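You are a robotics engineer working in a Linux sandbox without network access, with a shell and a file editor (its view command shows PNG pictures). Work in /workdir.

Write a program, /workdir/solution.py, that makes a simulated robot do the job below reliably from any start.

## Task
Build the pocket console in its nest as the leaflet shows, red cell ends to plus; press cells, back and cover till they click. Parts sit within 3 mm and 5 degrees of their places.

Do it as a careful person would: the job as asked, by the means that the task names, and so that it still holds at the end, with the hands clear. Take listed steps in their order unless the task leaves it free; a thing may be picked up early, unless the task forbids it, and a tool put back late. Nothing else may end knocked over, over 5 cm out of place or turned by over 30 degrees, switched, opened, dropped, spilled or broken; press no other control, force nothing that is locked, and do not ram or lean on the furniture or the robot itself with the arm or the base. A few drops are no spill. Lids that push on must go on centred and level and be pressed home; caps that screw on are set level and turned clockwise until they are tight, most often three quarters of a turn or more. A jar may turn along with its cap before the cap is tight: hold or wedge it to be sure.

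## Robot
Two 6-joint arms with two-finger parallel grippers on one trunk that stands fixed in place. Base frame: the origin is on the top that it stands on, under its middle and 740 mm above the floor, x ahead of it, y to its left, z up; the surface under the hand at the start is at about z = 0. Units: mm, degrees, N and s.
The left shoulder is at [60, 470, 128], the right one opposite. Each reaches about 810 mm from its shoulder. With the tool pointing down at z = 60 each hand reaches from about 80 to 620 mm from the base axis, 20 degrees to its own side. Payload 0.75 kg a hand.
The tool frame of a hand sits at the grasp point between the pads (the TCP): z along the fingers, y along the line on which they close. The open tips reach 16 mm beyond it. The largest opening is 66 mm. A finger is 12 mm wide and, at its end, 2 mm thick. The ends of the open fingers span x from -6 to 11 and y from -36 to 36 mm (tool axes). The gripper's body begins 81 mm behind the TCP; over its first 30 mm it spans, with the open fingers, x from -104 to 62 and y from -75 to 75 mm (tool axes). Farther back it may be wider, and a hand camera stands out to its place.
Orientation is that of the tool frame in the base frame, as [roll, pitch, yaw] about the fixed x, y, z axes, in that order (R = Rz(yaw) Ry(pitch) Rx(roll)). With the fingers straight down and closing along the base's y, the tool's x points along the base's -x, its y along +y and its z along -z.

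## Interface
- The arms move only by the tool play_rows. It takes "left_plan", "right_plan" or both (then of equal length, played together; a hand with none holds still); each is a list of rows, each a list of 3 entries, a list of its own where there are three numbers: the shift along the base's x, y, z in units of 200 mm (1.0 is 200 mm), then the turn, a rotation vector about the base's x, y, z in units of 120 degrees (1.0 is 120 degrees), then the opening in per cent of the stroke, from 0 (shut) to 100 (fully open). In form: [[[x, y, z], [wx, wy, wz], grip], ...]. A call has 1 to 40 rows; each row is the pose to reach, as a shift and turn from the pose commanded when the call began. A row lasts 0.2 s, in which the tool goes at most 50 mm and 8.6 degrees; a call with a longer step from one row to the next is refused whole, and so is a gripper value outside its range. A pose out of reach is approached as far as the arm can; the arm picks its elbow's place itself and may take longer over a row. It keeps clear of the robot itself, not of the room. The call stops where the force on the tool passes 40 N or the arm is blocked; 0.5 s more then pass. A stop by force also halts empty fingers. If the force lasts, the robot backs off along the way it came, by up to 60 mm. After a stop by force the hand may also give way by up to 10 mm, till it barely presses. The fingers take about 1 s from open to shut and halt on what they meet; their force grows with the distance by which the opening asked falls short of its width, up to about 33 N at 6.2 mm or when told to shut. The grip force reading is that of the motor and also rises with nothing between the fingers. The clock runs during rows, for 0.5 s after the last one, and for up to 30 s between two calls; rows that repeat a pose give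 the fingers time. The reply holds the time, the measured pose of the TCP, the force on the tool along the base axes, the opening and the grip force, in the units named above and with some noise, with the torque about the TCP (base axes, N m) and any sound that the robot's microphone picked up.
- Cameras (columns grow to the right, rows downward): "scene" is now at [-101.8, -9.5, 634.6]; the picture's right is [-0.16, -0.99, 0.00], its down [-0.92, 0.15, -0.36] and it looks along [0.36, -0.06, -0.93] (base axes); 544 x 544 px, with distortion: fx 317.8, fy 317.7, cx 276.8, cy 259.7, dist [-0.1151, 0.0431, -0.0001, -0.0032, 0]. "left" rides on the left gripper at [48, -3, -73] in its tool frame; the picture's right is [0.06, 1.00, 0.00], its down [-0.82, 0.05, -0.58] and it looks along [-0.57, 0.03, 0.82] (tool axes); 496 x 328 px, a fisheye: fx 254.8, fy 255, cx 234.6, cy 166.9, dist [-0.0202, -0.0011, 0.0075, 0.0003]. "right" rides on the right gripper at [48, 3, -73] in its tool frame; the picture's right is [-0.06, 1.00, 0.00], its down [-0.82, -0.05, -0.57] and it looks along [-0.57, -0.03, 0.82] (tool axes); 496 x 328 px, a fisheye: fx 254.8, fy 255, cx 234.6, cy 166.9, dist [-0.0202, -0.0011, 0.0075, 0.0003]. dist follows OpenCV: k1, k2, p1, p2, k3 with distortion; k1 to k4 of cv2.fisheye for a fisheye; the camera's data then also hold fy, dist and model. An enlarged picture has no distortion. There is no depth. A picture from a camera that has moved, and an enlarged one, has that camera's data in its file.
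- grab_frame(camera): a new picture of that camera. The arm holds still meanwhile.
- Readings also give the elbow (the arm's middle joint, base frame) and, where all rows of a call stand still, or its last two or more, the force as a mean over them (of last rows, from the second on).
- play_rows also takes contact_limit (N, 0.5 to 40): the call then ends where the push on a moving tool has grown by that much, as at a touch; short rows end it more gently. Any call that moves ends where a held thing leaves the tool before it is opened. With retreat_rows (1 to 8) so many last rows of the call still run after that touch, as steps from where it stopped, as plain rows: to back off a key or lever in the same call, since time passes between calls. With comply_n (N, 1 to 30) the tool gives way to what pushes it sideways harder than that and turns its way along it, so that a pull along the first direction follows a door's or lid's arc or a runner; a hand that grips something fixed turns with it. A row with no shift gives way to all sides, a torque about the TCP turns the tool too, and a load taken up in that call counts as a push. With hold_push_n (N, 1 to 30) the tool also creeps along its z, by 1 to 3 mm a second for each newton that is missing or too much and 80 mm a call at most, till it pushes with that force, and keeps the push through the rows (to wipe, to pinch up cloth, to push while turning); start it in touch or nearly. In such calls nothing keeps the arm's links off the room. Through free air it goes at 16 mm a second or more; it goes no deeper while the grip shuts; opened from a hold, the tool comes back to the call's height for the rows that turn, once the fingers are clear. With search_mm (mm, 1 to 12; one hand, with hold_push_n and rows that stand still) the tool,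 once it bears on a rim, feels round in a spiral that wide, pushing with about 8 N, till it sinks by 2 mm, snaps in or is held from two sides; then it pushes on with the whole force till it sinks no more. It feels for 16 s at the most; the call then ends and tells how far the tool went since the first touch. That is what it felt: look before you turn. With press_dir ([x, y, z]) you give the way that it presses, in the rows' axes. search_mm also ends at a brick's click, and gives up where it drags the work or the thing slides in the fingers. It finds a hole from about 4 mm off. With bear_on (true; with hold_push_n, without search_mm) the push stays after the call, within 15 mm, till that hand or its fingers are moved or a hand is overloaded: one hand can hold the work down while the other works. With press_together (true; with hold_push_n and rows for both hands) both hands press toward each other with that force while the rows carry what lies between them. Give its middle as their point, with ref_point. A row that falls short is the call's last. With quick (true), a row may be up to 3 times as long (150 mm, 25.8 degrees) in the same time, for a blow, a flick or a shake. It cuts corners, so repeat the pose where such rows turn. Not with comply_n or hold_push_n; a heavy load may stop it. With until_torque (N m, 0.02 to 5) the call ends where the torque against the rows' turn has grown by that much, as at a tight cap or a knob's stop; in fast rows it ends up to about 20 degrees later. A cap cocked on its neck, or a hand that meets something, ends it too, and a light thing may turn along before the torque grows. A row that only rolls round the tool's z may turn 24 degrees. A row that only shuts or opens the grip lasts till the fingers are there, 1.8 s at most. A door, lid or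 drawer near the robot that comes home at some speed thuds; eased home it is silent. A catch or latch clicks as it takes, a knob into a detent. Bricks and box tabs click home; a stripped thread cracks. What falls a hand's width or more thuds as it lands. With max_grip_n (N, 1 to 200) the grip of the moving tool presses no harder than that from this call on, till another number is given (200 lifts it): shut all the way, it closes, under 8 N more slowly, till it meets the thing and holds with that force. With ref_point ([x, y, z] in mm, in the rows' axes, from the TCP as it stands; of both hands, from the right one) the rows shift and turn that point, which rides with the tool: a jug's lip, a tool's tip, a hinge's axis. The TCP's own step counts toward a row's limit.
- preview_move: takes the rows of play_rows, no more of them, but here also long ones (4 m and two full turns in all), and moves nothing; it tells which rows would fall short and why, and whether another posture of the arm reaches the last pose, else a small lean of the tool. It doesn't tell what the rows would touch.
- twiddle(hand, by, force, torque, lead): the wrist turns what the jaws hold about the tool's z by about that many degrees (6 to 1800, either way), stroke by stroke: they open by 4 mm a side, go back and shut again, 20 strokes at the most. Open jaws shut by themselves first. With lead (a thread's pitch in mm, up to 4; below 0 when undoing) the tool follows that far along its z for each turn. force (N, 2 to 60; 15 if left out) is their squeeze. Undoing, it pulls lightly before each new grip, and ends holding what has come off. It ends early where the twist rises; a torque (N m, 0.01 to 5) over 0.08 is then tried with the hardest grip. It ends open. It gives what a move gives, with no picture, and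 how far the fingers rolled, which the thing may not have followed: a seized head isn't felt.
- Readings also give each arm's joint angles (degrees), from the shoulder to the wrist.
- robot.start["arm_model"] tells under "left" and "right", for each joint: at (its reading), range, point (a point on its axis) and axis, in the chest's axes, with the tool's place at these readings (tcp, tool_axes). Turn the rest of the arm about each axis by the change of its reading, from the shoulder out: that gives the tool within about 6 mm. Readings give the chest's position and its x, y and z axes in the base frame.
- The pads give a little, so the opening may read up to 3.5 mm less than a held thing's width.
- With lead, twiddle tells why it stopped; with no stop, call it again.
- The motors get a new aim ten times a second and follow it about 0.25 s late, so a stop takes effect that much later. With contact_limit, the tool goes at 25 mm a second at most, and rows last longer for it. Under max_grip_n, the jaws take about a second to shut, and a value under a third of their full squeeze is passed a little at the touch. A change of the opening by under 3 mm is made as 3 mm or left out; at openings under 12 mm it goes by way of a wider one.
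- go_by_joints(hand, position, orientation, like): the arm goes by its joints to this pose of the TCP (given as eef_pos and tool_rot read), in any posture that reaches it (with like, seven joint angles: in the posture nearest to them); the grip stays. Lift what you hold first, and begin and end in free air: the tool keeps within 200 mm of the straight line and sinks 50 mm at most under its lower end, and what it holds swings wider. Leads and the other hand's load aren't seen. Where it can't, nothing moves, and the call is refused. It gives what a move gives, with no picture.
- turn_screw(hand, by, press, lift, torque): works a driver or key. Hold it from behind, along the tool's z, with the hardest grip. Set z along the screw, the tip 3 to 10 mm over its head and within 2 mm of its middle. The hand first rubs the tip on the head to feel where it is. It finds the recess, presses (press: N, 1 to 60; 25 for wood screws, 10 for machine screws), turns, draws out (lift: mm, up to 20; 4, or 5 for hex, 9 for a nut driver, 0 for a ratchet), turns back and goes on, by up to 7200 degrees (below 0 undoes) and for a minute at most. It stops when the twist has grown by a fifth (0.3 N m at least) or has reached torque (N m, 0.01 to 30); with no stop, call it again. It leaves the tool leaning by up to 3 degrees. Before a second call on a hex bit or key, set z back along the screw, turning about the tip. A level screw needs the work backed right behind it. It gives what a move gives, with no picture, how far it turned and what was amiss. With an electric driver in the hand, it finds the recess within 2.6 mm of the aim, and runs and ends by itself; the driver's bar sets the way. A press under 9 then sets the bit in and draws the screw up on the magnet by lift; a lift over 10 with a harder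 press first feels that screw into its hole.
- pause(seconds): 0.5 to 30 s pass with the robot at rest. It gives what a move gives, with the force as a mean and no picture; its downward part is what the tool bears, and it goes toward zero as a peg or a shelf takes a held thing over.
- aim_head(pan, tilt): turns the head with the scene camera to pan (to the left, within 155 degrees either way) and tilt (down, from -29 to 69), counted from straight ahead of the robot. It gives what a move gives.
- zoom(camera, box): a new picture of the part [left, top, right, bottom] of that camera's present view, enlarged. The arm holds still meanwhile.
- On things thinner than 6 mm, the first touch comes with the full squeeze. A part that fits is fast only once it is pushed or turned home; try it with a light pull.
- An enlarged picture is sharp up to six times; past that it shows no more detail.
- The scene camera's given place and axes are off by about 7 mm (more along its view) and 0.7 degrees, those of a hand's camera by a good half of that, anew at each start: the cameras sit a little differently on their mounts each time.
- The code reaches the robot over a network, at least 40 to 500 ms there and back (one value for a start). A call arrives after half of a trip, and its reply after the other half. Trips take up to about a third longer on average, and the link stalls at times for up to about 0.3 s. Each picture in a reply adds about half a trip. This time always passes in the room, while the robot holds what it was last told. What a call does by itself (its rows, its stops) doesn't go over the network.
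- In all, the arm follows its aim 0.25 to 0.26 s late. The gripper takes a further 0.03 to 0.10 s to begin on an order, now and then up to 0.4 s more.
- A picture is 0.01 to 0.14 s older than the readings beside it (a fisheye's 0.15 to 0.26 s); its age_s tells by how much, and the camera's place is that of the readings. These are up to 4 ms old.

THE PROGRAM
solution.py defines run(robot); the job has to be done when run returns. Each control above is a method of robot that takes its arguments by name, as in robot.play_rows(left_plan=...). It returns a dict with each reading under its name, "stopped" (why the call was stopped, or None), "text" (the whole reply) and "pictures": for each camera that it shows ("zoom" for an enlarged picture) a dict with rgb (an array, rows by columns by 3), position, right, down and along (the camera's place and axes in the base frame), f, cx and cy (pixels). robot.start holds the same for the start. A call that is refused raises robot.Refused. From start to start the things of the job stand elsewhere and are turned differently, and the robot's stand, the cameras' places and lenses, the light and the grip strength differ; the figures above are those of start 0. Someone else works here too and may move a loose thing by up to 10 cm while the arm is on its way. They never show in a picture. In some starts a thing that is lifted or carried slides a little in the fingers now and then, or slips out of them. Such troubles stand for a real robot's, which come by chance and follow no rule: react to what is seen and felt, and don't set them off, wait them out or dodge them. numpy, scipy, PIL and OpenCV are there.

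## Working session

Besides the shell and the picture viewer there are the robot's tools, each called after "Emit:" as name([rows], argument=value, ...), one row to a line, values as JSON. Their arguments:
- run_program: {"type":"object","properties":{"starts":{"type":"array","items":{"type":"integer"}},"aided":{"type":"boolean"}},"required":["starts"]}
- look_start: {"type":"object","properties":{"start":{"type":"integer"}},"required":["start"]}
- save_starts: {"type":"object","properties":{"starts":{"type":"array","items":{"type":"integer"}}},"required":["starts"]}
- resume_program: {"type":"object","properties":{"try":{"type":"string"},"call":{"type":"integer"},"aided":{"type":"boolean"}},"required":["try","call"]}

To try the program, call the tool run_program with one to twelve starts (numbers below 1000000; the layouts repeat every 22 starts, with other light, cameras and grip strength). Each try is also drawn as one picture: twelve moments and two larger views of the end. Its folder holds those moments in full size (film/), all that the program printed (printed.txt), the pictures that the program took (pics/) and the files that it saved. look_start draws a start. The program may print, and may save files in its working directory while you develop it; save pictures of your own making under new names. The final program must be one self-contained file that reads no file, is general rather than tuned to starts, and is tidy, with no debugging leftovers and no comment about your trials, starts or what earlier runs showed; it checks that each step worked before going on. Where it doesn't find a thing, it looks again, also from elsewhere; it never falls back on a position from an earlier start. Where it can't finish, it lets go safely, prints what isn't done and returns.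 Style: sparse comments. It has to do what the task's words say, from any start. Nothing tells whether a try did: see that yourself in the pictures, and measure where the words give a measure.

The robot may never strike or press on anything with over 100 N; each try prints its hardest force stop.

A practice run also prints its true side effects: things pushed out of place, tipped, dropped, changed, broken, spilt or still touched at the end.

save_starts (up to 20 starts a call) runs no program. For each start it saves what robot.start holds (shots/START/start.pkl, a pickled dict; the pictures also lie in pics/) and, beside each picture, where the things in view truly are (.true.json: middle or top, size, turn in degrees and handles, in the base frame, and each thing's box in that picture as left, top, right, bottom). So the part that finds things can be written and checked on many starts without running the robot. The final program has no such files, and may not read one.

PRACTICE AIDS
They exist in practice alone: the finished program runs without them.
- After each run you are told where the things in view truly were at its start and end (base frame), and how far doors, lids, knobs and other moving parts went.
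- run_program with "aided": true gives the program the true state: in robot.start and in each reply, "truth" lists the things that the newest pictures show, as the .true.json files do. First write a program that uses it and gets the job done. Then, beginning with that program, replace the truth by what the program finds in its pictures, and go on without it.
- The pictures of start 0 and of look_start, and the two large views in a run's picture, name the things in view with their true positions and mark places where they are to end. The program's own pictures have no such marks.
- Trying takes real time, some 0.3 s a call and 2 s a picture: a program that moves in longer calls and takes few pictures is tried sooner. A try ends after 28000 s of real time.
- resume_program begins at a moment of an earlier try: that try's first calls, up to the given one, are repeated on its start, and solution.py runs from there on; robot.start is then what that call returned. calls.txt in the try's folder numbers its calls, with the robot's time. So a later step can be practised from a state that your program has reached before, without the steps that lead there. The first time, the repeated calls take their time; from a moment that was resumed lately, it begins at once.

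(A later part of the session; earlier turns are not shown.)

```bash
cd /workdir && cat src/g_bench.py src/h_parts.py
```

```text
# ---------------------------------------------------------------- the things on the bench

class Fixture:
    """A tray, or the face in its nest; the calibration keeps its place."""

    def __init__(self, name, calibration, shape, under=None):
        self.name, self.calibration, self.shape, self.under = name, calibration, shape, under

    @staticmethod
    def posed(place):
        return shift(*place[:3]) @ turn(z=place[3])

    @property
    def T(self):
        return self.posed(self.calibration.of(self))


class Part:
    """A loose part; it is on a fixture, another part or a hand, or on nothing while its place is unknown.

    It goes from its home on a tray to its seat on a base, and meets that seat's rim at the entry height.
    turns is the order of its symmetry about z, and axis the one that it is round about, if any.
    pitch is the hand's lean at which its camera sees enough of the part.
    """

    def __init__(self, name, shape, tray, home, base, seat, entry, grips, presses=(), turns=1, axis=None, pitch=0,
                 squeeze=24.0):
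        self.name, self.shape, self.tray, self.base, self.seat, self.entry = name, shape, tray, base, seat, entry
        self.grips, self.presses, self.turns, self.axis = grips, presses, turns, axis
        self.pitch, self.squeeze = pitch, squeeze
        self.on, self.local = (None, None) if home is None else (tray, shift(*home))
        self.home, self.known, self.big = self.local, home is not None, shape.size > 30
        self.points = np.vstack([skin(solid, max(1.2, shape.size / 25)) for solid in shape.solids])

    @property
    def T(self):
        return self.on.T @ self.local

    @property
    def middle(self):
        return apply(self.T, self.shape.middle)

    def put(self, on, T):
        self.on, self.local = on, inv(on.T) @ T

    def like(self, T, other):
        """Of the poses that look the same as T, the one turned most like the other."""
        if self.axis is not None:
            return pose(T[:3, 3], between(other[:3, self.axis], T[:3, self.axis]) @ other[:3, :3])
        return max((T @ turn(z=360 * k / self.turns) for k in range(self.turns)),
                   key=lambda same: np.trace(same[:3, :3].T @ other[:3, :3]))


class Grip:
    """Jaws closing to a width on a band at a height, their ends reaching past it by the bite; or from end to end."""

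    def __init__(self, width, height, bite=0.0, sides=range(0, 360, 15), endwise=False, y=0.0):
        self.width, self.bite, self.sides, self.endwise, self.centre = width, bite, sides, endwise, (0, y, height)

    def hand(self, side, pitch=0.0):
        tip = turn(x=np.sign(pitch) * 90) if self.endwise else turn(y=pitch)
        return shift(*self.centre) @ turn(z=side) @ tip @ shift(z=-self.bite) @ DOWN

    def pitches(self):
        sizes = np.array([90] if self.endwise else [0, 10, 20, 32, 45, 60, 75, 90, 105, 120, 135, 150])
        return np.unique([sizes, -sizes])


def parts_list(face, keys, boards):
    """The parts in the leaflet's order."""
    across_x, across_y = (-90, 90), (0, 180)
    key_grips = [Grip(12.6, 8.5, 1.6), Grip(12.6, 9.6, 1.4), Grip(12.6, 6.6, 1.2), Grip(11, 5.5, 1.5, endwise=True)]
    board = Part("board", board_shape(), boards, (2, 0, 14.4), face, shift(z=32), 5.2,
                 [Grip(48, 0.8, 1.8, across_x)])
    back = Part("back", back_shape(), boards, (76, 0, 4), face, shift(z=WALL), 3, [Grip(57.8, 10, 2, across_x)],
                [Grip(49, 16.6, 0, across_x), Grip(40, 16.6, 0, across_x, y=45), Grip(40, 16.6, 0, across_x, y=-45)],
                turns=2)
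    return [
        Part("speaker", speaker_shape(), keys, None, face, shift(-16, 47, FLOOR), 2.6,
             [Grip(12, 6.7, 1.3), Grip(18, 2.4, 1.3), Grip(8.1, 4, 1.5, endwise=True)], axis=2),
        Part("screen", screen_shape(), keys, (52, 46, 10), face, shift(z=FLOOR), 3.8, [Grip(49.5, 4.2, 1.7, across_y)]),
        Part("teal key", round_key_shape(TEAL), keys, None, face, shift(9, 42, 16.8), 5.3, key_grips, axis=2),
        Part("orange key", round_key_shape(ORANGE), keys, None, face, shift(1, 57, 16.8), 5.3, key_grips, axis=2),
        Part("cross key", cross_key_shape(), keys, None, face, shift(-3, -50, 16.7), 5.4,
             [Grip(25, 9.4, 1.5), Grip(25, 8.2, 1.6), Grip(11, 5.5, 1.5, endwise=True)], turns=4, pitch=-20),
        *[Part(name, shoulder_key_shape(), keys, (-50.5, home, 10), face, shift(27.55, seat, FLOOR), 9.9,
               [Grip(7.75, 6.5, 1.7, across_x), Grip(9.4, 4.7, 1.5, across_x, endwise=True)])
          for name, home, seat in (("left shoulder key", 34, 52), ("right shoulder key", -30, -52))],
        Part("oval pad", oval_pad_shape(), keys, (-2, -58, 10), face, shift(5, 49.5, 24.8) @ turn(z=28.07), 3.1,
             [Grip(14.7, 4.9, 1.4, across_x)], turns=2, squeeze=10),
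        Part("round pad", round_pad_shape(), keys, (54, -60, 10), face, shift(-3, -50, 24.4), 3.3,
             [Grip(25.1, 5, 1.1)], turns=4, squeeze=10),
        board,
        *[Part(name, cell_shape(), boards, (home, -46, 14.8), board, shift(seat, 0, 7.3), 8.5,
               [Grip(10, 0, 2.0, across_x)], [Grip(14, 5, 0, across_y)], axis=1)
          for name, home, seat in (("far cell", -56, 13), ("near cell", -88, -13))],
        back,
        Part("cover", cover_shape(), boards, (-72, 46, 11.6), back, shift(z=13.1), 3.7, [Grip(46.4, 5.7, 1.3, across_x)],
             [Grip(20, 7, 0, across_x)], turns=2)]


def vantage(point, distance, yaw, slant):
    """The hand's pose whose camera sees a point over the fingers, slant degrees from the upright."""
    T = turn(z=yaw) @ turn(y=20 - slant) @ DOWN
    seen = np.array([44, 0, -88]) + rot([0, -20, 0]) @ [0, 0, distance]
    return pose(point - T[:3, :3] @ seen, T[:3, :3])


class Bench:
    """What stands where, and how to get a hand there and look at it."""

    def __init__(self, robot):
        self.robot, self.calibration = robot, Calibration()
        self.head = Head(robot, self.calibration)
        self.left, self.right = (Arm(robot, name, self.calibration) for name in ("left", "right"))
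        self.face = Fixture("face", self.calibration, face_shape(), nest_shape())
        self.keys = Fixture("key tray", self.calibration, key_tray_shape())
        self.boards = Fixture("board tray", self.calibration, board_tray_shape())
        self.fixtures, self.parts = [], parts_list(self.face, self.keys, self.boards)

    def bodies(self, *without):
        known = [part for part in self.parts if self.ground(part) is not None]
        return ([TABLE, FEET] + [(fixture.under, fixture.T) for fixture in self.fixtures if fixture.under]
                + [(thing.shape, thing.T) for thing in self.fixtures + known if thing not in without])

    def ground(self, thing):
        """The fixture or hand that a thing rests on in the end."""
        while isinstance(thing, Part):
            thing = thing.on
        return thing if isinstance(thing, Arm) or thing in self.fixtures else None

    def nearest(self, point):
        return min(self.fixtures, key=lambda f: (f.under or f.shape).clearance(apply(inv(f.T), [point]), 400))

    def level(self, point, *without):
        """The height of what lies under a point."""
        return 200 - cast(self.bodies(*without), np.r_[point[:2], 200], np.array([[0, 0, -1.0]]))[0][0]

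    def clearance(self, points, bodies, within=4.0):
        return min(shape.clearance(apply(inv(T), points), within) for shape, T in bodies)

    def room_for(self, hand, width, bodies):
        """The gap that the fingers keep; the hand's bulk must keep 8 mm more."""
        fingers, bulk = hand_points(width)
        return min(self.clearance(apply(hand, fingers), bodies),
                   self.clearance(apply(hand, bulk), bodies + [POST_AND_LEAFLET], 12) - 8)

    # ---- moving

    def travel(self, arm, T):
        """Goes to a pose over the top of whatever stands between."""
        points = np.vstack(hand_points(round(arm.width)) + ((apply(arm.load.local, arm.load.points),) if arm.load else ()))
        a, b = arm.T[:2, 3], T[:2, 3]
        route = np.linspace(a, b, 2 + int(np.linalg.norm(b - a) / 15))
        reach, top = 45 + (arm.load.shape.size if arm.load else 0), 13.0
        for shape, P in self.bodies(arm.load)[2:]:
            near = cdist(apply(P, shape.middles)[:, :2], route).min(1) < shape.radii + reach
            top = max([top] + [apply(P, np.r_[s.low, s.high])[:, 2].max() for s, n in zip(shape.solids, near) if n])
        for more in (0, 25, 50, 90):
            ends = [arm.above(P, more + max(0.0, top + 8 - apply(P, points)[:, 2].min())) for P in (arm.T, T)]
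            path = arm.route([high for high, low in zip(ends, (arm.T, T)) if high[2, 3] > low[2, 3] + 1] + [T])
            rooms = [self.room_for(arm.posed(q=q), round(arm.width), [TABLE, FEET]) for q in [arm.q] + path]
            if min(rooms) > min(rooms[0], rooms[-1], 2.0) - 1:
                break
        arm.follow(path)
        if arm.lost:
            arm.regain()

    def park(self, arm):
        T = shift(205, np.sign(arm.base[1]) * 330, 170) @ DOWN
        if np.linalg.norm(gap(arm.T, T)) > 30:
            self.travel(arm, T)

    def take_turn(self, arm):
        self.park(self.left if arm is self.right else self.right)
        if not arm.calibrated:
            self.calibrate(arm)

    def view_from(self, arm, point, distance, yaws, slant):
        """Goes to the first of the vantages that is free and in easy reach, and tells its yaw."""
        bodies = self.bodies(arm.load)
        for further in (0, 30, 60):
            for yaw in yaws:
                T = vantage(point, distance + further, yaw, slant)
                q = arm.solve(T)
                if q is not None and self.room_for(T, round(arm.width), bodies) >= 3.9 and arm.can_go([q]):
                    self.travel(arm, T)
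                    return yaw
        raise Trouble(f"the {arm.name} hand has no view of {np.round(point)}")

    # ---- fixtures

    def around(self, *without):
        bodies = self.bodies(*without)
        return lambda view: bodies + view.own

    def hunt(self, view, fixture, reach):
        """Fits a fixture that may be well off its expected place."""
        others, shape, best = self.around(fixture)(view), fixture.shape, Fit(fixture.T)
        sight, wide = unit(view.T[:3, 3] - fixture.T[:3, 3]), (20, 20, 20, 5, 5, 5)
        for depth in (0, 8, -8, 16, -16):
            T = slide(view, shape, shift(*depth * sight) @ fixture.T, others, reach, (-6, -3, 0, 3, 6))[0]
            for span in (6, 3):
                moved = [(s, T @ inv(fixture.T) @ P) for s, P in others[2:-len(view.own) or None]]
                found = fit([view], shape, T, moved + view.own + [(TABLE[0], T)], span, wide)
                T = found.T
            best = max(best, found, key=lambda f: f.score * min(1, f.count / 60))
        return best

    def survey(self, eye, fixture, views=None, centre=None):
        """Measures a fixture, and with it the eye's own errors; tells whether it was made out."""
        views = views or [eye.picture()]
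        doubt, found = self.calibration.doubt(eye, fixture), Fit(fixture.T)
        if doubt < 2:
            found = fit(views, fixture.shape, fixture.T, self.around(fixture), 1.5, (2, 2, 1.5, 1, 1, 1), centre=centre)
        if found.score < GOOD + 0.08:
            found = max(found, self.hunt(views[0], fixture, np.clip(3 * doubt, 10, 40)), key=lambda f: f.score)
        if found.score < GOOD or found.count < 40:
            return False
        if np.linalg.norm(gap(found.T, fixture.T)[:2]) > 2.5 + 4 * doubt:
            self.calibration.enter(fixture, self.calibration.of(fixture), [20, 20, 0.3, 10])
        self.calibration.observe(eye, fixture, found)
        return True

    def overview(self, fixture):
        return self.head.picture(fixture.T[:3, 3] + [0, 0, 10], 1.15 * fixture.shape.size + 25)

    def find_fixture(self, fixture):
        """Searches the head's picture for a fixture."""
        if fixture in self.fixtures:
            self.fixtures.remove(fixture)
        group = [(shape, np.eye(4)) for shape in (fixture.shape, fixture.under) if shape]
        group += [(part.shape, part.local) for part in self.parts if part.on is fixture]
        sheet = Sheet(self.head.picture(), self.bodies(), np.array([160, 0, 10.0]), (180, 430), 3.0)
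        self.fixtures.append(fixture)
        for _, point, yaw in sheet.matches(group, np.arange(-60, 61, 4)):
            self.calibration.enter(fixture, [*point[:2], 0, yaw], [12, 12, 0.7, 3])
            if self.survey(self.head, fixture, [self.overview(fixture)]):
                return
        self.fixtures.remove(fixture)
        raise Trouble(f"the {fixture.name} was not found")

    def look_round(self):
        """Lets the head check that the fixtures stand where they are thought to."""
        self.park(self.left)
        self.park(self.right)
        for fixture in (self.face, self.keys, self.boards):
            if fixture not in self.fixtures or not self.survey(self.head, fixture, [self.overview(fixture)]):
                self.find_fixture(fixture)

    def calibrate(self, arm):
        inward, tray = -np.sign(arm.base[1]), self.keys if arm is self.right else self.boards
        self.park(arm)
        arm.find_fingers()
        for fixture, distance, yaw, slant in ((tray, 220, 0, 20), (tray, 190, 90 * inward, 40),
                                              (self.face, 180, 90 * inward, 15), (self.face, 170, 0, 30)):
            for attempt in range(3):
                self.view_from(arm, fixture.T[:3, 3], distance + 25 * attempt, yaw + np.array([0, 25, -25]), slant)
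                if self.survey(arm, fixture):
                    break
                if attempt:
                    self.look_round()
            else:
                raise Trouble(f"the {arm.name} hand could not measure the {fixture.name}")
        arm.calibrated = True


GOOD = 0.62


# ---------------------------------------------------------------- finding and measuring parts

class Finder(Bench):
    def arm_for(self, point):
        return self.left if point[1] > max(self.face.T[1, 3] + 90, 40) else self.right

    def glance(self, arm, point):
        """Checks the hand against the fixture next to a point; tells whether that was made out."""
        fixture = self.nearest(point)
        found = fit([arm.picture()], fixture.shape, fixture.T, self.around(fixture), 2.0, (2, 2, 1.5, 1, 1, 1),
                    centre=apply(inv(fixture.T), point))
        seen = found.score > GOOD - 0.1 and found.count > 40
        if seen:
            self.calibration.observe(arm, fixture, found)
        return seen

    def spots(self, view, part, middle, half, pitch, count):
        sheet = Sheet(view, self.around(part)(view), middle, (half, half), pitch)
        yaws = [0] if part.axis == 2 or part.turns == 4 else np.arange(0, 360 / part.turns, 10)
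        found = sheet.matches([(part.shape, shift(*-part.shape.middle))], yaws, count)
        return [(merit, point) for merit, point, _ in found if merit > 0.1]

    def candidates(self, part, last):
        """Places where a part may be: near its last, as the head sees the bench, and as the hands do."""
        if last is not None:
            yield last
        fixtures = sorted(self.fixtures, key=lambda f: np.linalg.norm(f.T[:3, 3] - (part.tray.T[:3, 3] if last is None else last)))
        for fixture in fixtures:
            self.look_round()
            middle = fixture.T[:3, 3] + [0, 0, 10 if fixture is not self.face else 20]
            for _, point in self.spots(self.head.picture(middle, 160), part, middle, 150, 1.2, 2):
                yield point
        for fixture in fixtures:
            for x, y in ((0, 0), (-60, -60), (60, -60), (60, 60), (-60, 60)):
                middle = fixture.T[:3, 3] + [x, y, 10]
                arm = self.arm_for(middle)
                self.take_turn(arm)
                self.view_from(arm, middle, 220, YAWS + (180 if x < 0 else 0), 20)
                for _, point in self.spots(arm.picture(), part, middle, 110, 1.0, 1):
                    yield point

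    def study(self, part, point):
        """Looks at a place from several sides, and takes note of the part if it is there."""
        arm, size = self.arm_for(point), part.shape.size
        self.take_turn(arm)
        arm.set_opening(66)
        views, points, yaws = [], [], []
        for slant in (15, 50, 50):
            order = sorted(YAWS, key=lambda yaw: -min([100] + [abs(wrap(yaw - other)) for other in yaws[1:]]))
            yaws.append(self.view_from(arm, point, 100 + 2 * size, order, slant))
            self.glance(arm, point)
            view = arm.picture(point, 2 * size + (14 if views else 30))
            seen = self.spots(view, part, point, 2 * size + (8 if views else 24), size / 14, 1)
            if seen:
                views.append(view)
                points.append(seen[0][1])
                point = meet([view.T[:3, 3] for view in views], points, point)
            elif not views:
                return False
        found = recognise(views, part, point, self.around(part))
        T = found.T
        sunk = self.clearance(apply(T, part.points), [(self.face.shape, self.face.T)]) < -1.5
        if found.score < GOOD - 0.1 or len(views) < 2 or sunk:
            return False
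        if part.axis == 1:
            T = part.like(T, turn(z=np.degrees(np.arctan2(-T[0, 1], T[1, 1]))))
        part.put(self.nearest(point), self.settled(part, T))
        part.known = True
        return True

    def settled(self, part, T):
        """The pose set right on the ground, if it is nearly so."""
        middle = apply(T, part.shape.middle)
        flat = shift(*middle) @ pose(R=between(T[:3, 2], [0, 0, 1.0])) @ shift(*-middle) @ T
        height = flat[2, 3] - self.level(middle, part)
        return shift(z=-height) @ flat if lean(T) < 3.5 and abs(height) < 0.8 else T

    def locate(self, part):
        last = part.middle if self.ground(part) is not None else None
        part.on = None
        for point in self.candidates(part, last):
            try:
                if self.study(part, point):
                    return
            except Trouble:
                continue
        raise Trouble(f"the {part.name} was not found")

    def close_up(self, arm, part):
        return arm.picture(part.middle, part.shape.size + 9) if part.shape.size < 50 else arm.picture()

    def measure(self, view, part, spread, prior=None, axes=np.eye(3)):
        """The pose of a part that is about where it is thought to be; None if it is not made out there."""
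        shape, around, best = part.shape, self.around(part), Fit(part.T)
        for wide in (False, True):
            T = slide(view, shape, part.T, around(view), 5.0, (-6, 0, 6))[0] if wide else part.T
            found = fit([view], shape, T, around, 1.5, spread, part.T if prior is None else prior, axes)
            best = max(best, found, key=lambda f: f.score)
            if best.score > GOOD + 0.12:
                break
        return part.like(best.T, part.T) if best.score > GOOD - 0.1 and best.count > 15 else None


YAWS = np.array([0, 30, -30, 60, -60, 90, -90, 120, -120, 150, -150, 180])
```

```bash
cd /workdir && cat src/i_plan.py src/j_job.py; cat exp/log.py exp/e1.py exp/e0.py build.sh lg.sh
```

```text
# ---------------------------------------------------------------- handling

def cramp(room):
    """A cost that rises as the fingers' room shrinks."""
    return 4.0 / (min(room, 3.0) + 1.2) - 0.95


class Planner(Finder):
    def reachable(self, arm, hand):
        return all(arm.solve(T) is not None for T in (hand, hand @ shift(z=-25)))

    def swing(self, arm, hand):
        """A small cost for hands that are tilted, or turned far from the arm's own direction."""
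        q = arm.solve(hand)
        return 0.02 * slant(hand) + 0.002 * abs(q[5]) + 0.01 * max(0.0, abs(q[5]) - 140)

    def seating(self, arm, part, hold, width):
        """The cost and pose, on its base, of the best way to seat a part that is held so; or None."""
        best, bodies = None, self.bodies(part)
        if part.pitch and abs(np.degrees(np.arcsin(hold[0, 2])) - part.pitch) > 7:
            return None
        for spin in np.arange(0, 360, 15 if part.axis == 2 else 360 / part.turns):
            seat = part.seat @ turn(z=spin)
            hand = shift(z=0.6) @ part.base.T @ seat @ inv(hold)
            if slant(hand) < 27 and self.reachable(arm, hand):
                tight, wide = (self.room_for(hand, round(width) + spare, bodies) for spare in (3, 7))
                cost = self.swing(arm, hand) + cramp(max(tight, -1)) + 0.3 * cramp(max(wide, -0.5))
                if tight > -0.3 and (best is None or cost < best[0]):
                    best = cost, seat
        return best

    def resting(self, arm, part, hold, width):
        """The pose in which to lay a held part on its tray as nearly upright as may be; or None."""
        bodies, tray, options = self.bodies(part), part.tray, []
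        if part.big:
            return part.like(tray.T @ part.home, part.T)
        ball = np.c_[circle(0, 0, part.shape.size + 1, 12), np.full(12, 3.0)]
        spots = [apply(tray.T, spot) for spot in lattice([0, 0, 4.0], (72, 72), 6.0).reshape(-1, 3)]
        raised = [(shape, T) for shape, T in bodies if shape is not tray.shape]
        raised.append((Shape([s for s in tray.shape.solids if s.middle[2] > 4]), tray.T))
        spots.sort(key=lambda spot: -self.clearance(np.vstack([ball, [0, 0, 3]]) + spot, raised[2:], 8.0)
                   + 0.02 * np.linalg.norm(spot - tray.T[:3, 3] - [20, 40, 0]))
        upright = pose(R=between(hold[:3, 2], [0, 0, -1.0]))
        lacking = rotvec(upright)
        for allowed in (50, 44, 38, 30, 20, 10, 0):
            tipped = pose(R=rot(lacking * min(1.0, allowed / max(np.linalg.norm(lacking), 1e-6))))
            for spot in spots[:2]:
                for yaw in YAWS:
                    hand = turn(z=yaw) @ DOWN @ tipped
                    points = apply(hand @ hold, part.points)
                    hand = shift(*spot - [*apply(hand @ hold, part.shape.middle)[:2], points[:, 2].min()]) @ hand
                    if self.reachable(arm, hand):
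                        room = self.room_for(hand, round(width) + 4, bodies)
                        if room > 0.3:
                            options.append((self.swing(arm, hand) + cramp(room), hand @ hold))
            if options:
                return min(options, key=lambda option: option[0])[1]
        return None

    def choose_grasp(self, arm, part):
        """The grip, the hand's pose on the part and the opening that serve best."""
        bodies, options, best = self.bodies(part), [], None
        for rank, grip in enumerate(part.grips):
            for pitch in grip.pitches():
                fingers = apply(grip.hand(grip.sides[0], pitch), hand_points(grip.width + 1.0)[0])
                if part.shape.clearance(fingers, 1.0) < 0:
                    continue
                amiss = abs(pitch - part.pitch)
                detours = (amiss > (5 if part.pitch else 22)) + 0.6 * (abs(pitch) > 62) + 0.6 * (abs(pitch) > 92) + grip.endwise
                for side in grip.sides:
                    hand = part.T @ grip.hand(side, pitch)
                    if slant(hand) < 52:
                        options.append((0.3 * rank + 0.03 * amiss + 0.02 * slant(hand) + 4 * detours, grip, side, pitch))
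        seatings = {}
        for least, grip, side, pitch in sorted(options, key=lambda option: option[0]):
            if best and least + 0.4 > best[0]:
                break
            local = grip.hand(side, pitch)
            hand = part.T @ local
            if not self.reachable(arm, hand):
                continue
            room, spare = max((self.room_for(hand, round(grip.width) + spare, bodies) * spare / 8, spare) for spare in (8, 4))
            if room < -0.3:
                continue
            key = grip, pitch, side if part.axis != 2 else 0
            if key not in seatings:
                seatings[key] = (self.seating(arm, part, inv(local), grip.width) or [4.0 * (least < 4)])[0]
            cost = least + self.swing(arm, hand) - 0.02 * slant(hand) + cramp(room) + seatings[key]
            if (best is None or cost < best[0]) and arm.can_go([arm.joints(hand)]):
                best = cost, grip, local, round(grip.width) + spare
        if best is None:
            raise Trouble(f"there is no way to take hold of the {part.name}")
        return best[1:]


# ---------------------------------------------------------------- the job

TRIES = 8


class Builder(Planner):
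    def pick(self, arm, part):
        grip, local, opening = self.choose_grasp(arm, part)

        def hand(back):
            return part.T @ local @ shift(z=-back)

        arm.opening = min(66, opening + 14 * (self.room_for(hand(24), opening + 14, self.bodies(part)) > 2))
        self.travel(arm, hand(24))
        self.glance(arm, part.middle)
        found = self.measure(self.close_up(arm, part), part, (6, 6, 0.25, 1, 1, 6))
        part.known = False
        if found is None:
            raise Trouble(f"the {part.name} is not where it was")
        part.put(part.on, found)
        arm.opening = min(66, opening)
        arm.move(hand(13))
        arm.align(hand(0), 1.0)
        arm.creep(hand(6), (0.6, 1.5), 5.0)
        if arm.guide(hand(0), pace=2.0) > 1.0:
            raise Trouble(f"the fingers did not get round the {part.name}")
        arm.squeeze = part.squeeze
        arm.set_opening(0)
        if not -4 < arm.width - grip.width < 2:
            arm.set_opening(opening)
            raise Trouble(f"the {part.name} was not gripped")
        part.put(arm, part.T)
        part.local[1, 3] -= apply(part.local, grip.centre)[1]
        arm.load, arm.span, arm.hold = part, grip.width, part.local
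        self.look_in_hand(arm)
        arm.guide(shift(z=5) @ arm.T, 5, 2.5)
        arm.move(shift(z=17) @ arm.T)

    def look_in_hand(self, arm):
        """Measures the load; it is taken to sit as deep in the fingers as before, unless it has clearly slid."""
        part, axes = arm.load, arm.T[:3, :3]
        if arm.width < arm.span - 4.5:
            raise Trouble(f"the {part.name} has slipped out")
        view, centre = self.close_up(arm, part), shift(*part.shape.middle)
        free = self.measure(view, part, (3, 0.6, 3, 3, 12, 6), None, axes)
        if free is None:
            return False
        part.put(arm, free)
        slid = gap(arm.hold @ centre, part.local @ centre)
        if abs(slid[2]) > 1.3 or abs(slid[4]) > 7:
            arm.hold = part.local
        firm = self.measure(view, part, (3, 0.4, 0.2, 2, 2, 6), arm.T @ arm.hold, axes)
        part.put(arm, free if firm is None else firm)
        return True

    def let_go(self, arm, on):
        part, arm.load = arm.load, None
        part.put(on, part.T)
        bodies, span = self.bodies(part), round(arm.span)
        spare = next((spare for spare in (12, 9, 7, 5) if self.room_for(arm.T, span + spare, bodies) > 0.3), 3)
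        arm.set_opening(span + spare)
        arm.creep(arm.T @ shift(z=-7), (1.0, 2.5), 2.0, 8)
        arm.move(arm.T @ shift(z=-18))

    def set_down(self, arm):
        part = arm.load
        rest = self.resting(arm, part, part.local, arm.span)
        if rest is None:
            raise Trouble(f"there is no place to lay the {part.name} down")
        hand = rest @ inv(part.local)
        self.travel(arm, shift(z=16) @ hand)
        self.glance(arm, rest[:3, 3])
        arm.move(shift(z=7) @ hand)
        arm.guide(hand, 1.0, 2.0)
        self.let_go(arm, part.tray)

    def sight_base(self, arm, part):
        base = part.base
        seen = self.glance(arm, apply(base.T, part.seat[:3, 3]))
        if isinstance(base, Part):
            found = self.measure(self.close_up(arm, base), base, (1.5, 1.5, 0.3, 0.5, 0.5, 1))
            seen = found is not None
            if seen:
                base.put(base.on, found)
        if not seen:
            raise Trouble(f"the {base.name} is not made out")

    def seat(self, arm, seat):
        """Lowers the held part into its seat and lets go of it."""
        part = arm.load

        def hand(up):
            return shift(z=up) @ part.base.T @ seat @ inv(part.local)

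        blind, rim = part.shape.size > 60, part.entry
        for side in (-65, 65) if blind else (0,):
            self.travel(arm, shift(side) @ hand(rim + 14))
            self.sight_base(arm, part)
        self.look_in_hand(arm)
        self.travel(arm, hand(rim + 7))
        for peck in range(7):
            aside = turn(z=137 * peck) @ [0.5 * (peck > 1), 0, 0, 1]
            arm.align(hand(0), min(1.0, 20 / part.shape.size))
            arm.creep(hand(rim + 3), (0.7, 1.0))
            if not blind:
                self.sight_base(arm, part)
            if not self.look_in_hand(arm):
                raise Trouble(f"the {part.name} is not made out in the hand")
            arm.align(hand(0), min(1.5, 30 / part.shape.size))
            arm.creep(shift(*aside[:3]) @ hand(rim + 2), (0.25, 0.8))
            left = arm.guide(shift(*aside[:3]) @ hand(0), rim - 0.8)
            if left < np.clip(rim - 2, 1.2, 2.5) or part.presses and peck > 1:
                return self.let_go(arm, part.base)
            if abs(left - rim) < 2:
                arm.hold = shift(z=0.7 * (left - rim)) @ arm.hold
            arm.guide(hand(max(left, rim) + 2.5), max(left, rim) + 2.5, 2.0)
        raise Trouble(f"the {part.name} does not go into its seat")

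    def sits(self, arm, part):
        """Looks from two sides whether a part lies in its place."""
        goal, views = part.base.T @ part.seat, []
        middle, yaws = apply(goal, part.shape.middle), []
        arm.opening = 66
        for slant in (10, 40):
            order = sorted(YAWS, key=lambda yaw: abs(wrap(yaw - heading(arm.T @ DOWN))))
            self.view_from(arm, middle, 105 + 1.3 * part.shape.size, order, slant)
            self.glance(arm, middle)
            views.append(arm.picture(middle, part.shape.size + 8))
        goal = part.base.T @ part.seat
        found = max((fit(views, part.shape, T, self.around(part), 2.0, (3, 3, 3, 6, 6, 0.1 if part.pitch else 6), slack=0.1)
                     for T in (part.T, part.like(goal, part.T))), key=lambda f: f.evidence)
        part.known = found.score > GOOD - 0.1
        if part.known:
            part.put(part.base, part.like(found.T, part.T))
        centre = shift(*part.shape.middle)
        self.miss = miss = gap(goal @ centre, part.like(found.T, goal) @ centre)
        return (part.known and np.linalg.norm(miss[:2]) < 1.8 and miss[2] < (2.5 if part.presses else 1.3)
                and np.linalg.norm(miss[3:]) < 4.5)

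    def press(self, arm, part):
        """Presses on a part with the fingertips till it clicks."""
        for grip in part.presses:
            if arm.clicked:
                break
            hand = min((part.T @ grip.hand(side) for side in grip.sides if self.reachable(arm, part.T @ grip.hand(side))),
                       key=lambda hand: self.swing(arm, hand))
            arm.opening = grip.width
            self.travel(arm, shift(z=10) @ hand)
            arm.creep(shift(z=2.5) @ hand, (0.6, 1.0))
            arm.guide(shift(z=-3) @ hand, 5)
            force, spot = 0, arm.T
            while force < 36 and not arm.clicked and np.linalg.norm(arm.left(spot)[:2]) < 3:
                arm.push(4)
                force += 4
            arm.push(-force)
            arm.move(shift(z=20) @ arm.T)
        if not arm.clicked:
            raise Trouble(f"the {part.name} did not click")

    def recover(self, arm):
        """Gets a hand clear after a mishap, and lays down what it still holds."""
        part = arm.load
        if part:
            arm.send([arm.command] * 3)
        if part and arm.width < arm.span - 4.5:
            arm.load, middle = None, part.middle
            fall = middle[2] - self.level(middle, part) - part.shape.middle[2]
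            part.put(self.nearest(middle), shift(z=-fall) @ part.T)
        arm.move(arm.above(arm.T, 25) if arm.load else arm.above(arm.T @ shift(z=-12), 15))
        if arm.lost:
            arm.regain()
        if arm.load:
            self.set_down(arm)

    def attempt(self, part):
        if not part.known:
            self.locate(part)
        arm = self.arm_for(part.middle)
        self.take_turn(arm)
        self.busy = arm
        goal = part.base.T @ part.seat
        if np.linalg.norm(gap(goal, part.like(part.T, goal))) > 6 or not self.sits(arm, part):
            self.pick(arm, part)
            seating = self.look_in_hand(arm) and self.seating(arm, part, part.local, arm.span)
            if not seating:
                return self.set_down(arm)
            arm.clicked = False
            self.seat(arm, seating[1])
            if not self.sits(arm, part):
                return False
        if part.presses:
            self.press(arm, part)
            return self.sits(arm, part)
        return True

    def fit_in(self, part):
        reason = f"the {part.name} does not stay in its seat"
        for _ in range(TRIES):
            try:
                if self.attempt(part):
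                    return
            except Trouble as trouble:
                reason = str(trouble)
                self.recover(self.busy)
        raise Trouble(reason)


def run(robot):
    builder = Builder(robot)
    builder.busy = builder.right
    todo = list(builder.parts)
    try:
        for fixture in (builder.face, builder.keys, builder.boards):
            builder.find_fixture(fixture)
        while todo:
            builder.fit_in(todo[0])
            todo.pop(0)
    except Trouble as trouble:
        print(f"Stopped because {trouble}. Not fitted: {', '.join(part.name for part in todo)}.")
    builder.park(builder.left)
    builder.park(builder.right)


import pickle, time
LOG=[]; _P=[]; T00=time.time()
def say(*a):
    _P.append(' '.join(str(np.round(x,2)) if isinstance(x,(float,np.ndarray,np.floating)) else str(x) for x in a)); open('say.txt','a').write(_P[-1]+'\n')
np.set_printoptions(precision=2,suppress=True,linewidth=200,legacy="1.25")
NPIC=[0]; VIEWS={}; NOW=[0.0]; BENCH=[None]
_pic=Eye.picture
def _picture(self,point=None,radius=0.0):
    v=_pic(self,point,radius); NPIC[0]+=1; v.n=NPIC[0]; v.eye=self.name; v.width=getattr(self,'width',0)
    d={k:x for k,x in v.__dict__.items() if k not in('rgb','own','slopes')}; d['hand']=self.T; d['t']=NOW[0]; d['q']=getattr(self,'q',None)
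    d['jpg']=cv2.imencode('.jpg',v.rgb[...,::-1],[cv2.IMWRITE_JPEG_QUALITY,96,cv2.IMWRITE_JPEG_SAMPLING_FACTOR,cv2.IMWRITE_JPEG_SAMPLING_FACTOR_444])[1]
    b=BENCH[0]
    if b: d['world']={t.name:t.T for t in b.fixtures+[p for p in b.parts if b.ground(p) is not None]}
    VIEWS[v.n]=d
    return v
Eye.picture=_picture
_read=Arm.read
def _rd(self,reply):
    _read(self,reply); NOW[0]=reply['time']
    LOG.append(dict(kind='read',arm=self.name,t=reply['time'],q=self.q.copy(),T=self.T if self in self.calibration.slots else None,cmd=getattr(self,'command',None),w=self.width,opening=getattr(self,'opening',66),f=reply[self.name+'_ft_force'],ff=reply[self.name+'_finger_force'],stopped=reply.get('stopped'),truth=reply.get('truth'),
       extra={k:v for k,v in reply.items() if not k.startswith(('stops','left','right','chest','head','pictures','text','truth','time','stopped','arm_model'))}))
    if LOG[-1]['extra'] or reply.get('stopped'): say('     EXTRA',LOG[-1]['extra'],reply.get('stopped'))
    for line in reply.get('text','').split('\n'):
        if any(w in line.lower() for w in ('click','sound','thud','heard')): say('     TEXT',line)
Arm.read=_rd
import traceback
def _short(x):
    if isinstance(x,Fit): return f'Fit({x.score:.2f},{int(x.count)})'
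    if isinstance(x,(Part,Fixture,Eye)): return x.name
    if isinstance(x,np.ndarray) and x.shape==(4,4): return f'<{x[0,3]:.1f} {x[1,3]:.1f} {x[2,3]:.1f} l{lean(x):.0f}>'
    if isinstance(x,np.ndarray): return str(x) if x.size<7 else '..'
    if isinstance(x,(float,np.floating)): return f'{x:.2f}'
    if isinstance(x,(tuple,list)): return '('+' '.join(_short(y) for y in x[:7])+')'
    if isinstance(x,Grip): return f'grip{x.width}/{x.centre[2]}'
    return str(x)[:40]
DEPTH=[0]
def watch(cls,name,args=True):
    f=getattr(cls,name)
    def g(self,*a,**k):
        t0=NOW[0]; n0=len(LOG); DEPTH[0]+=1; r='?'
        try:
            r=f(self,*a,**k); return r
        except Exception as e: r='!! '+str(e); raise
        finally:
            DEPTH[0]-=1; calls=sum(l['kind']=='read' for l in LOG[n0:])
            if name=='fit_in': say('     WALL',round(time.time()-T00),'cpu',round(time.process_time())); dump()
            say(f'{t0:4.0f}+{NOW[0]-t0:<3.0f}#{NPIC[0]:<3}'+' '*DEPTH[0]+name,*([_short(x) for x in a[:args if args is not True else 9]] if args else []),f'[{calls}]','->',r if isinstance(r,str) else _short(r),*([self.left(a[0]),gap(self.T,a[0])[3:].round(1)] if isinstance(self,Arm) else []))
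            LOG.append(dict(kind='call',name=name,t0=t0,t=NOW[0],n0=n0,a=[x for x in a if isinstance(x,np.ndarray)]))
    setattr(cls,name,g)
for n in ('creep','guide','align'): watch(Arm,n,1)
for n in ('study','locate','choose_grasp','resting','pick','set_down','seat','sits','let_go','fit_in','attempt','press','recover','look_round','calibrate'): watch(Builder,n,2)
_lih=Builder.look_in_hand
def _look(self,arm):
    L=arm.load.local.copy(); n0=len(LOG); r=_lih(self,arm); m=shift(*arm.load.shape.middle); say('     in hand',f'#{NPIC[0]}',r,[round(l['score'],2) for l in LOG[n0:] if l['kind']=='fit'],gap(L@m,arm.load.local@m),'at',(arm.load.local@m)[:3,3],'hold z',(arm.hold@m)[2,3],'w',arm.width); return r
Builder.look_in_hand=_look
_fit=fit
def fit(views,shape,T,*a,**k):
    F=_fit(views,shape,T,*a,**k); b=BENCH[0]
    name=([t.name for t in [b.face,b.keys,b.boards]+b.parts if t.shape is shape] or ['other'])[0] if b else '?'
    LOG.append(dict(kind='fit',name=name,views=[getattr(v,'n',0) for v in views],T0=T,T=F.T,score=F.score,count=F.count,t=NOW[0]))
    return F
_obs=Calibration.observe
def _observe(self,eye,fixture,found):
    c=shift(*apply(inv(found.T),found.centre)); d=gap(fixture.T@c,found.T@c); _obs(self,eye,fixture,found)
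    say(f'{NOW[0]:4.0f}    #{NPIC[0]:<3}   obs',eye.name,fixture.name,found.score,int(found.count),d,eye.trim)
Calibration.observe=_observe
_bi=Bench.__init__
def _binit(self,robot):
    _bi(self,robot); BENCH[0]=self
Bench.__init__=_binit
def dump(): pickle.dump(dict(log=LOG,views=VIEWS),open('log.pkl','wb'))
_sits=Builder.sits
def _s(self,arm,part):
    r=_sits(self,arm,part); F=[l for l in LOG if l['kind']=='fit'][-2:]; say('     SITS',part.name,r,self.miss,[round(f['score'],2) for f in F]); return r
Builder.sits=_s
_push=Arm.push
def _p(self,f):
    T=self.T; _push(self,f); say('     push',f,gap(T,self.T),'z',self.T[2,3],'f',np.array(self.reply[self.name+'_ft_force']),self.clicked)
Arm.push=_p
_mv=Arm.move
def _m(self,*poses):
    _mv(self,*poses); LOG.append(dict(kind='move',arm=self.name,t=NOW[0],miss=gap(poses[-1],self.T),T=poses[-1]))
Arm.move=_m
_run=run
def run(robot):
    try: _run(robot)
    except Exception: say(traceback.format_exc()[-1500:]); print('CRASH')
    finally: dump()
import os,re
def _start_no(robot):
    m=re.search(r'start(\d+)|mockrun/(\d+)',os.getcwd())
    if m: return int(m.group(1) or m.group(2))
    for k in range(22):
        try: s=pickle.load(open(f'/workdir/shots/{k}/start.pkl','rb'))
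        except Exception: continue
        if np.allclose(s['pictures']['scene']['position'],robot.start['pictures']['scene']['position']): return k
TRIES=3
def some(robot,names):
    b=Builder(robot); b.busy=b.right
    for f in (b.face,b.keys,b.boards): b.find_fixture(f)
    for p in b.parts:
        if any(n in p.name for n in names):
            try: b.fit_in(p)
            except Trouble as t: say('GAVE UP',p.name,t); print('gave up',p.name,t)
    b.park(b.left); b.park(b.right)
def mapping(robot):
    b=Builder(robot); a=b.right; b.park(a); rng=np.random.default_rng(1); out=[]
    while len(out)<700:
        r,az,z=rng.uniform(90,200),np.radians(rng.uniform(35,105)),rng.choice([rng.uniform(3,30),rng.uniform(30,160)],p=[.7,.3])
        T=shift(60+r*np.cos(az),-470+r*np.sin(az),z)@turn(z=rng.uniform(0,360))@turn(y=rng.uniform(0,50))@turn(z=rng.uniform(0,360))@DOWN
        q=a.solve(T,margin=1)
        if q is None: continue
        d=gap(a.command,a.chain.fk(q)); t=robot.preview_move(right_plan=[[(d[:3]/200).tolist(),(d[3:]/120).tolist(),30]])['text']
        o=dict(q=q,T=T,text=t)
        if len(out)%5==0:
            plan=next(a.batches([a.chain.fk(q)]))[0]; o['steps']=robot.preview_move(**plan)['text']
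        out.append(o)
    pickle.dump(out,open('map.pkl','wb'))
def _run(robot):
    k=_start_no(robot); say('start',k,os.getcwd()); MODES[k](robot)
MODES={17:mapping,5:lambda r:some(r,['board','cell']),8:lambda r:some(r,['cross','shoulder','pad']),7:lambda r:some(r,['back','cover']),13:lambda r:some(r,['cross','shoulder','round pad'])}
#!/bin/sh
cat src/*.py exp/log.py exp/$1.py > ${2:-solution.py}
#!/bin/sh
# lg.sh run t0 t1 [pattern to drop]
awk -v a=$2 -v b=$3 '{t=$1+0; if ($0 ~ /^ {0,3}[0-9]+[+ ]/) cur=t; if (cur>=a && cur<=b) print}' runs/$1/say.txt | grep -v "${4:-zzzz}" | sed 's/np.float64//g; s/  */ /g' | cut -c1-150
```

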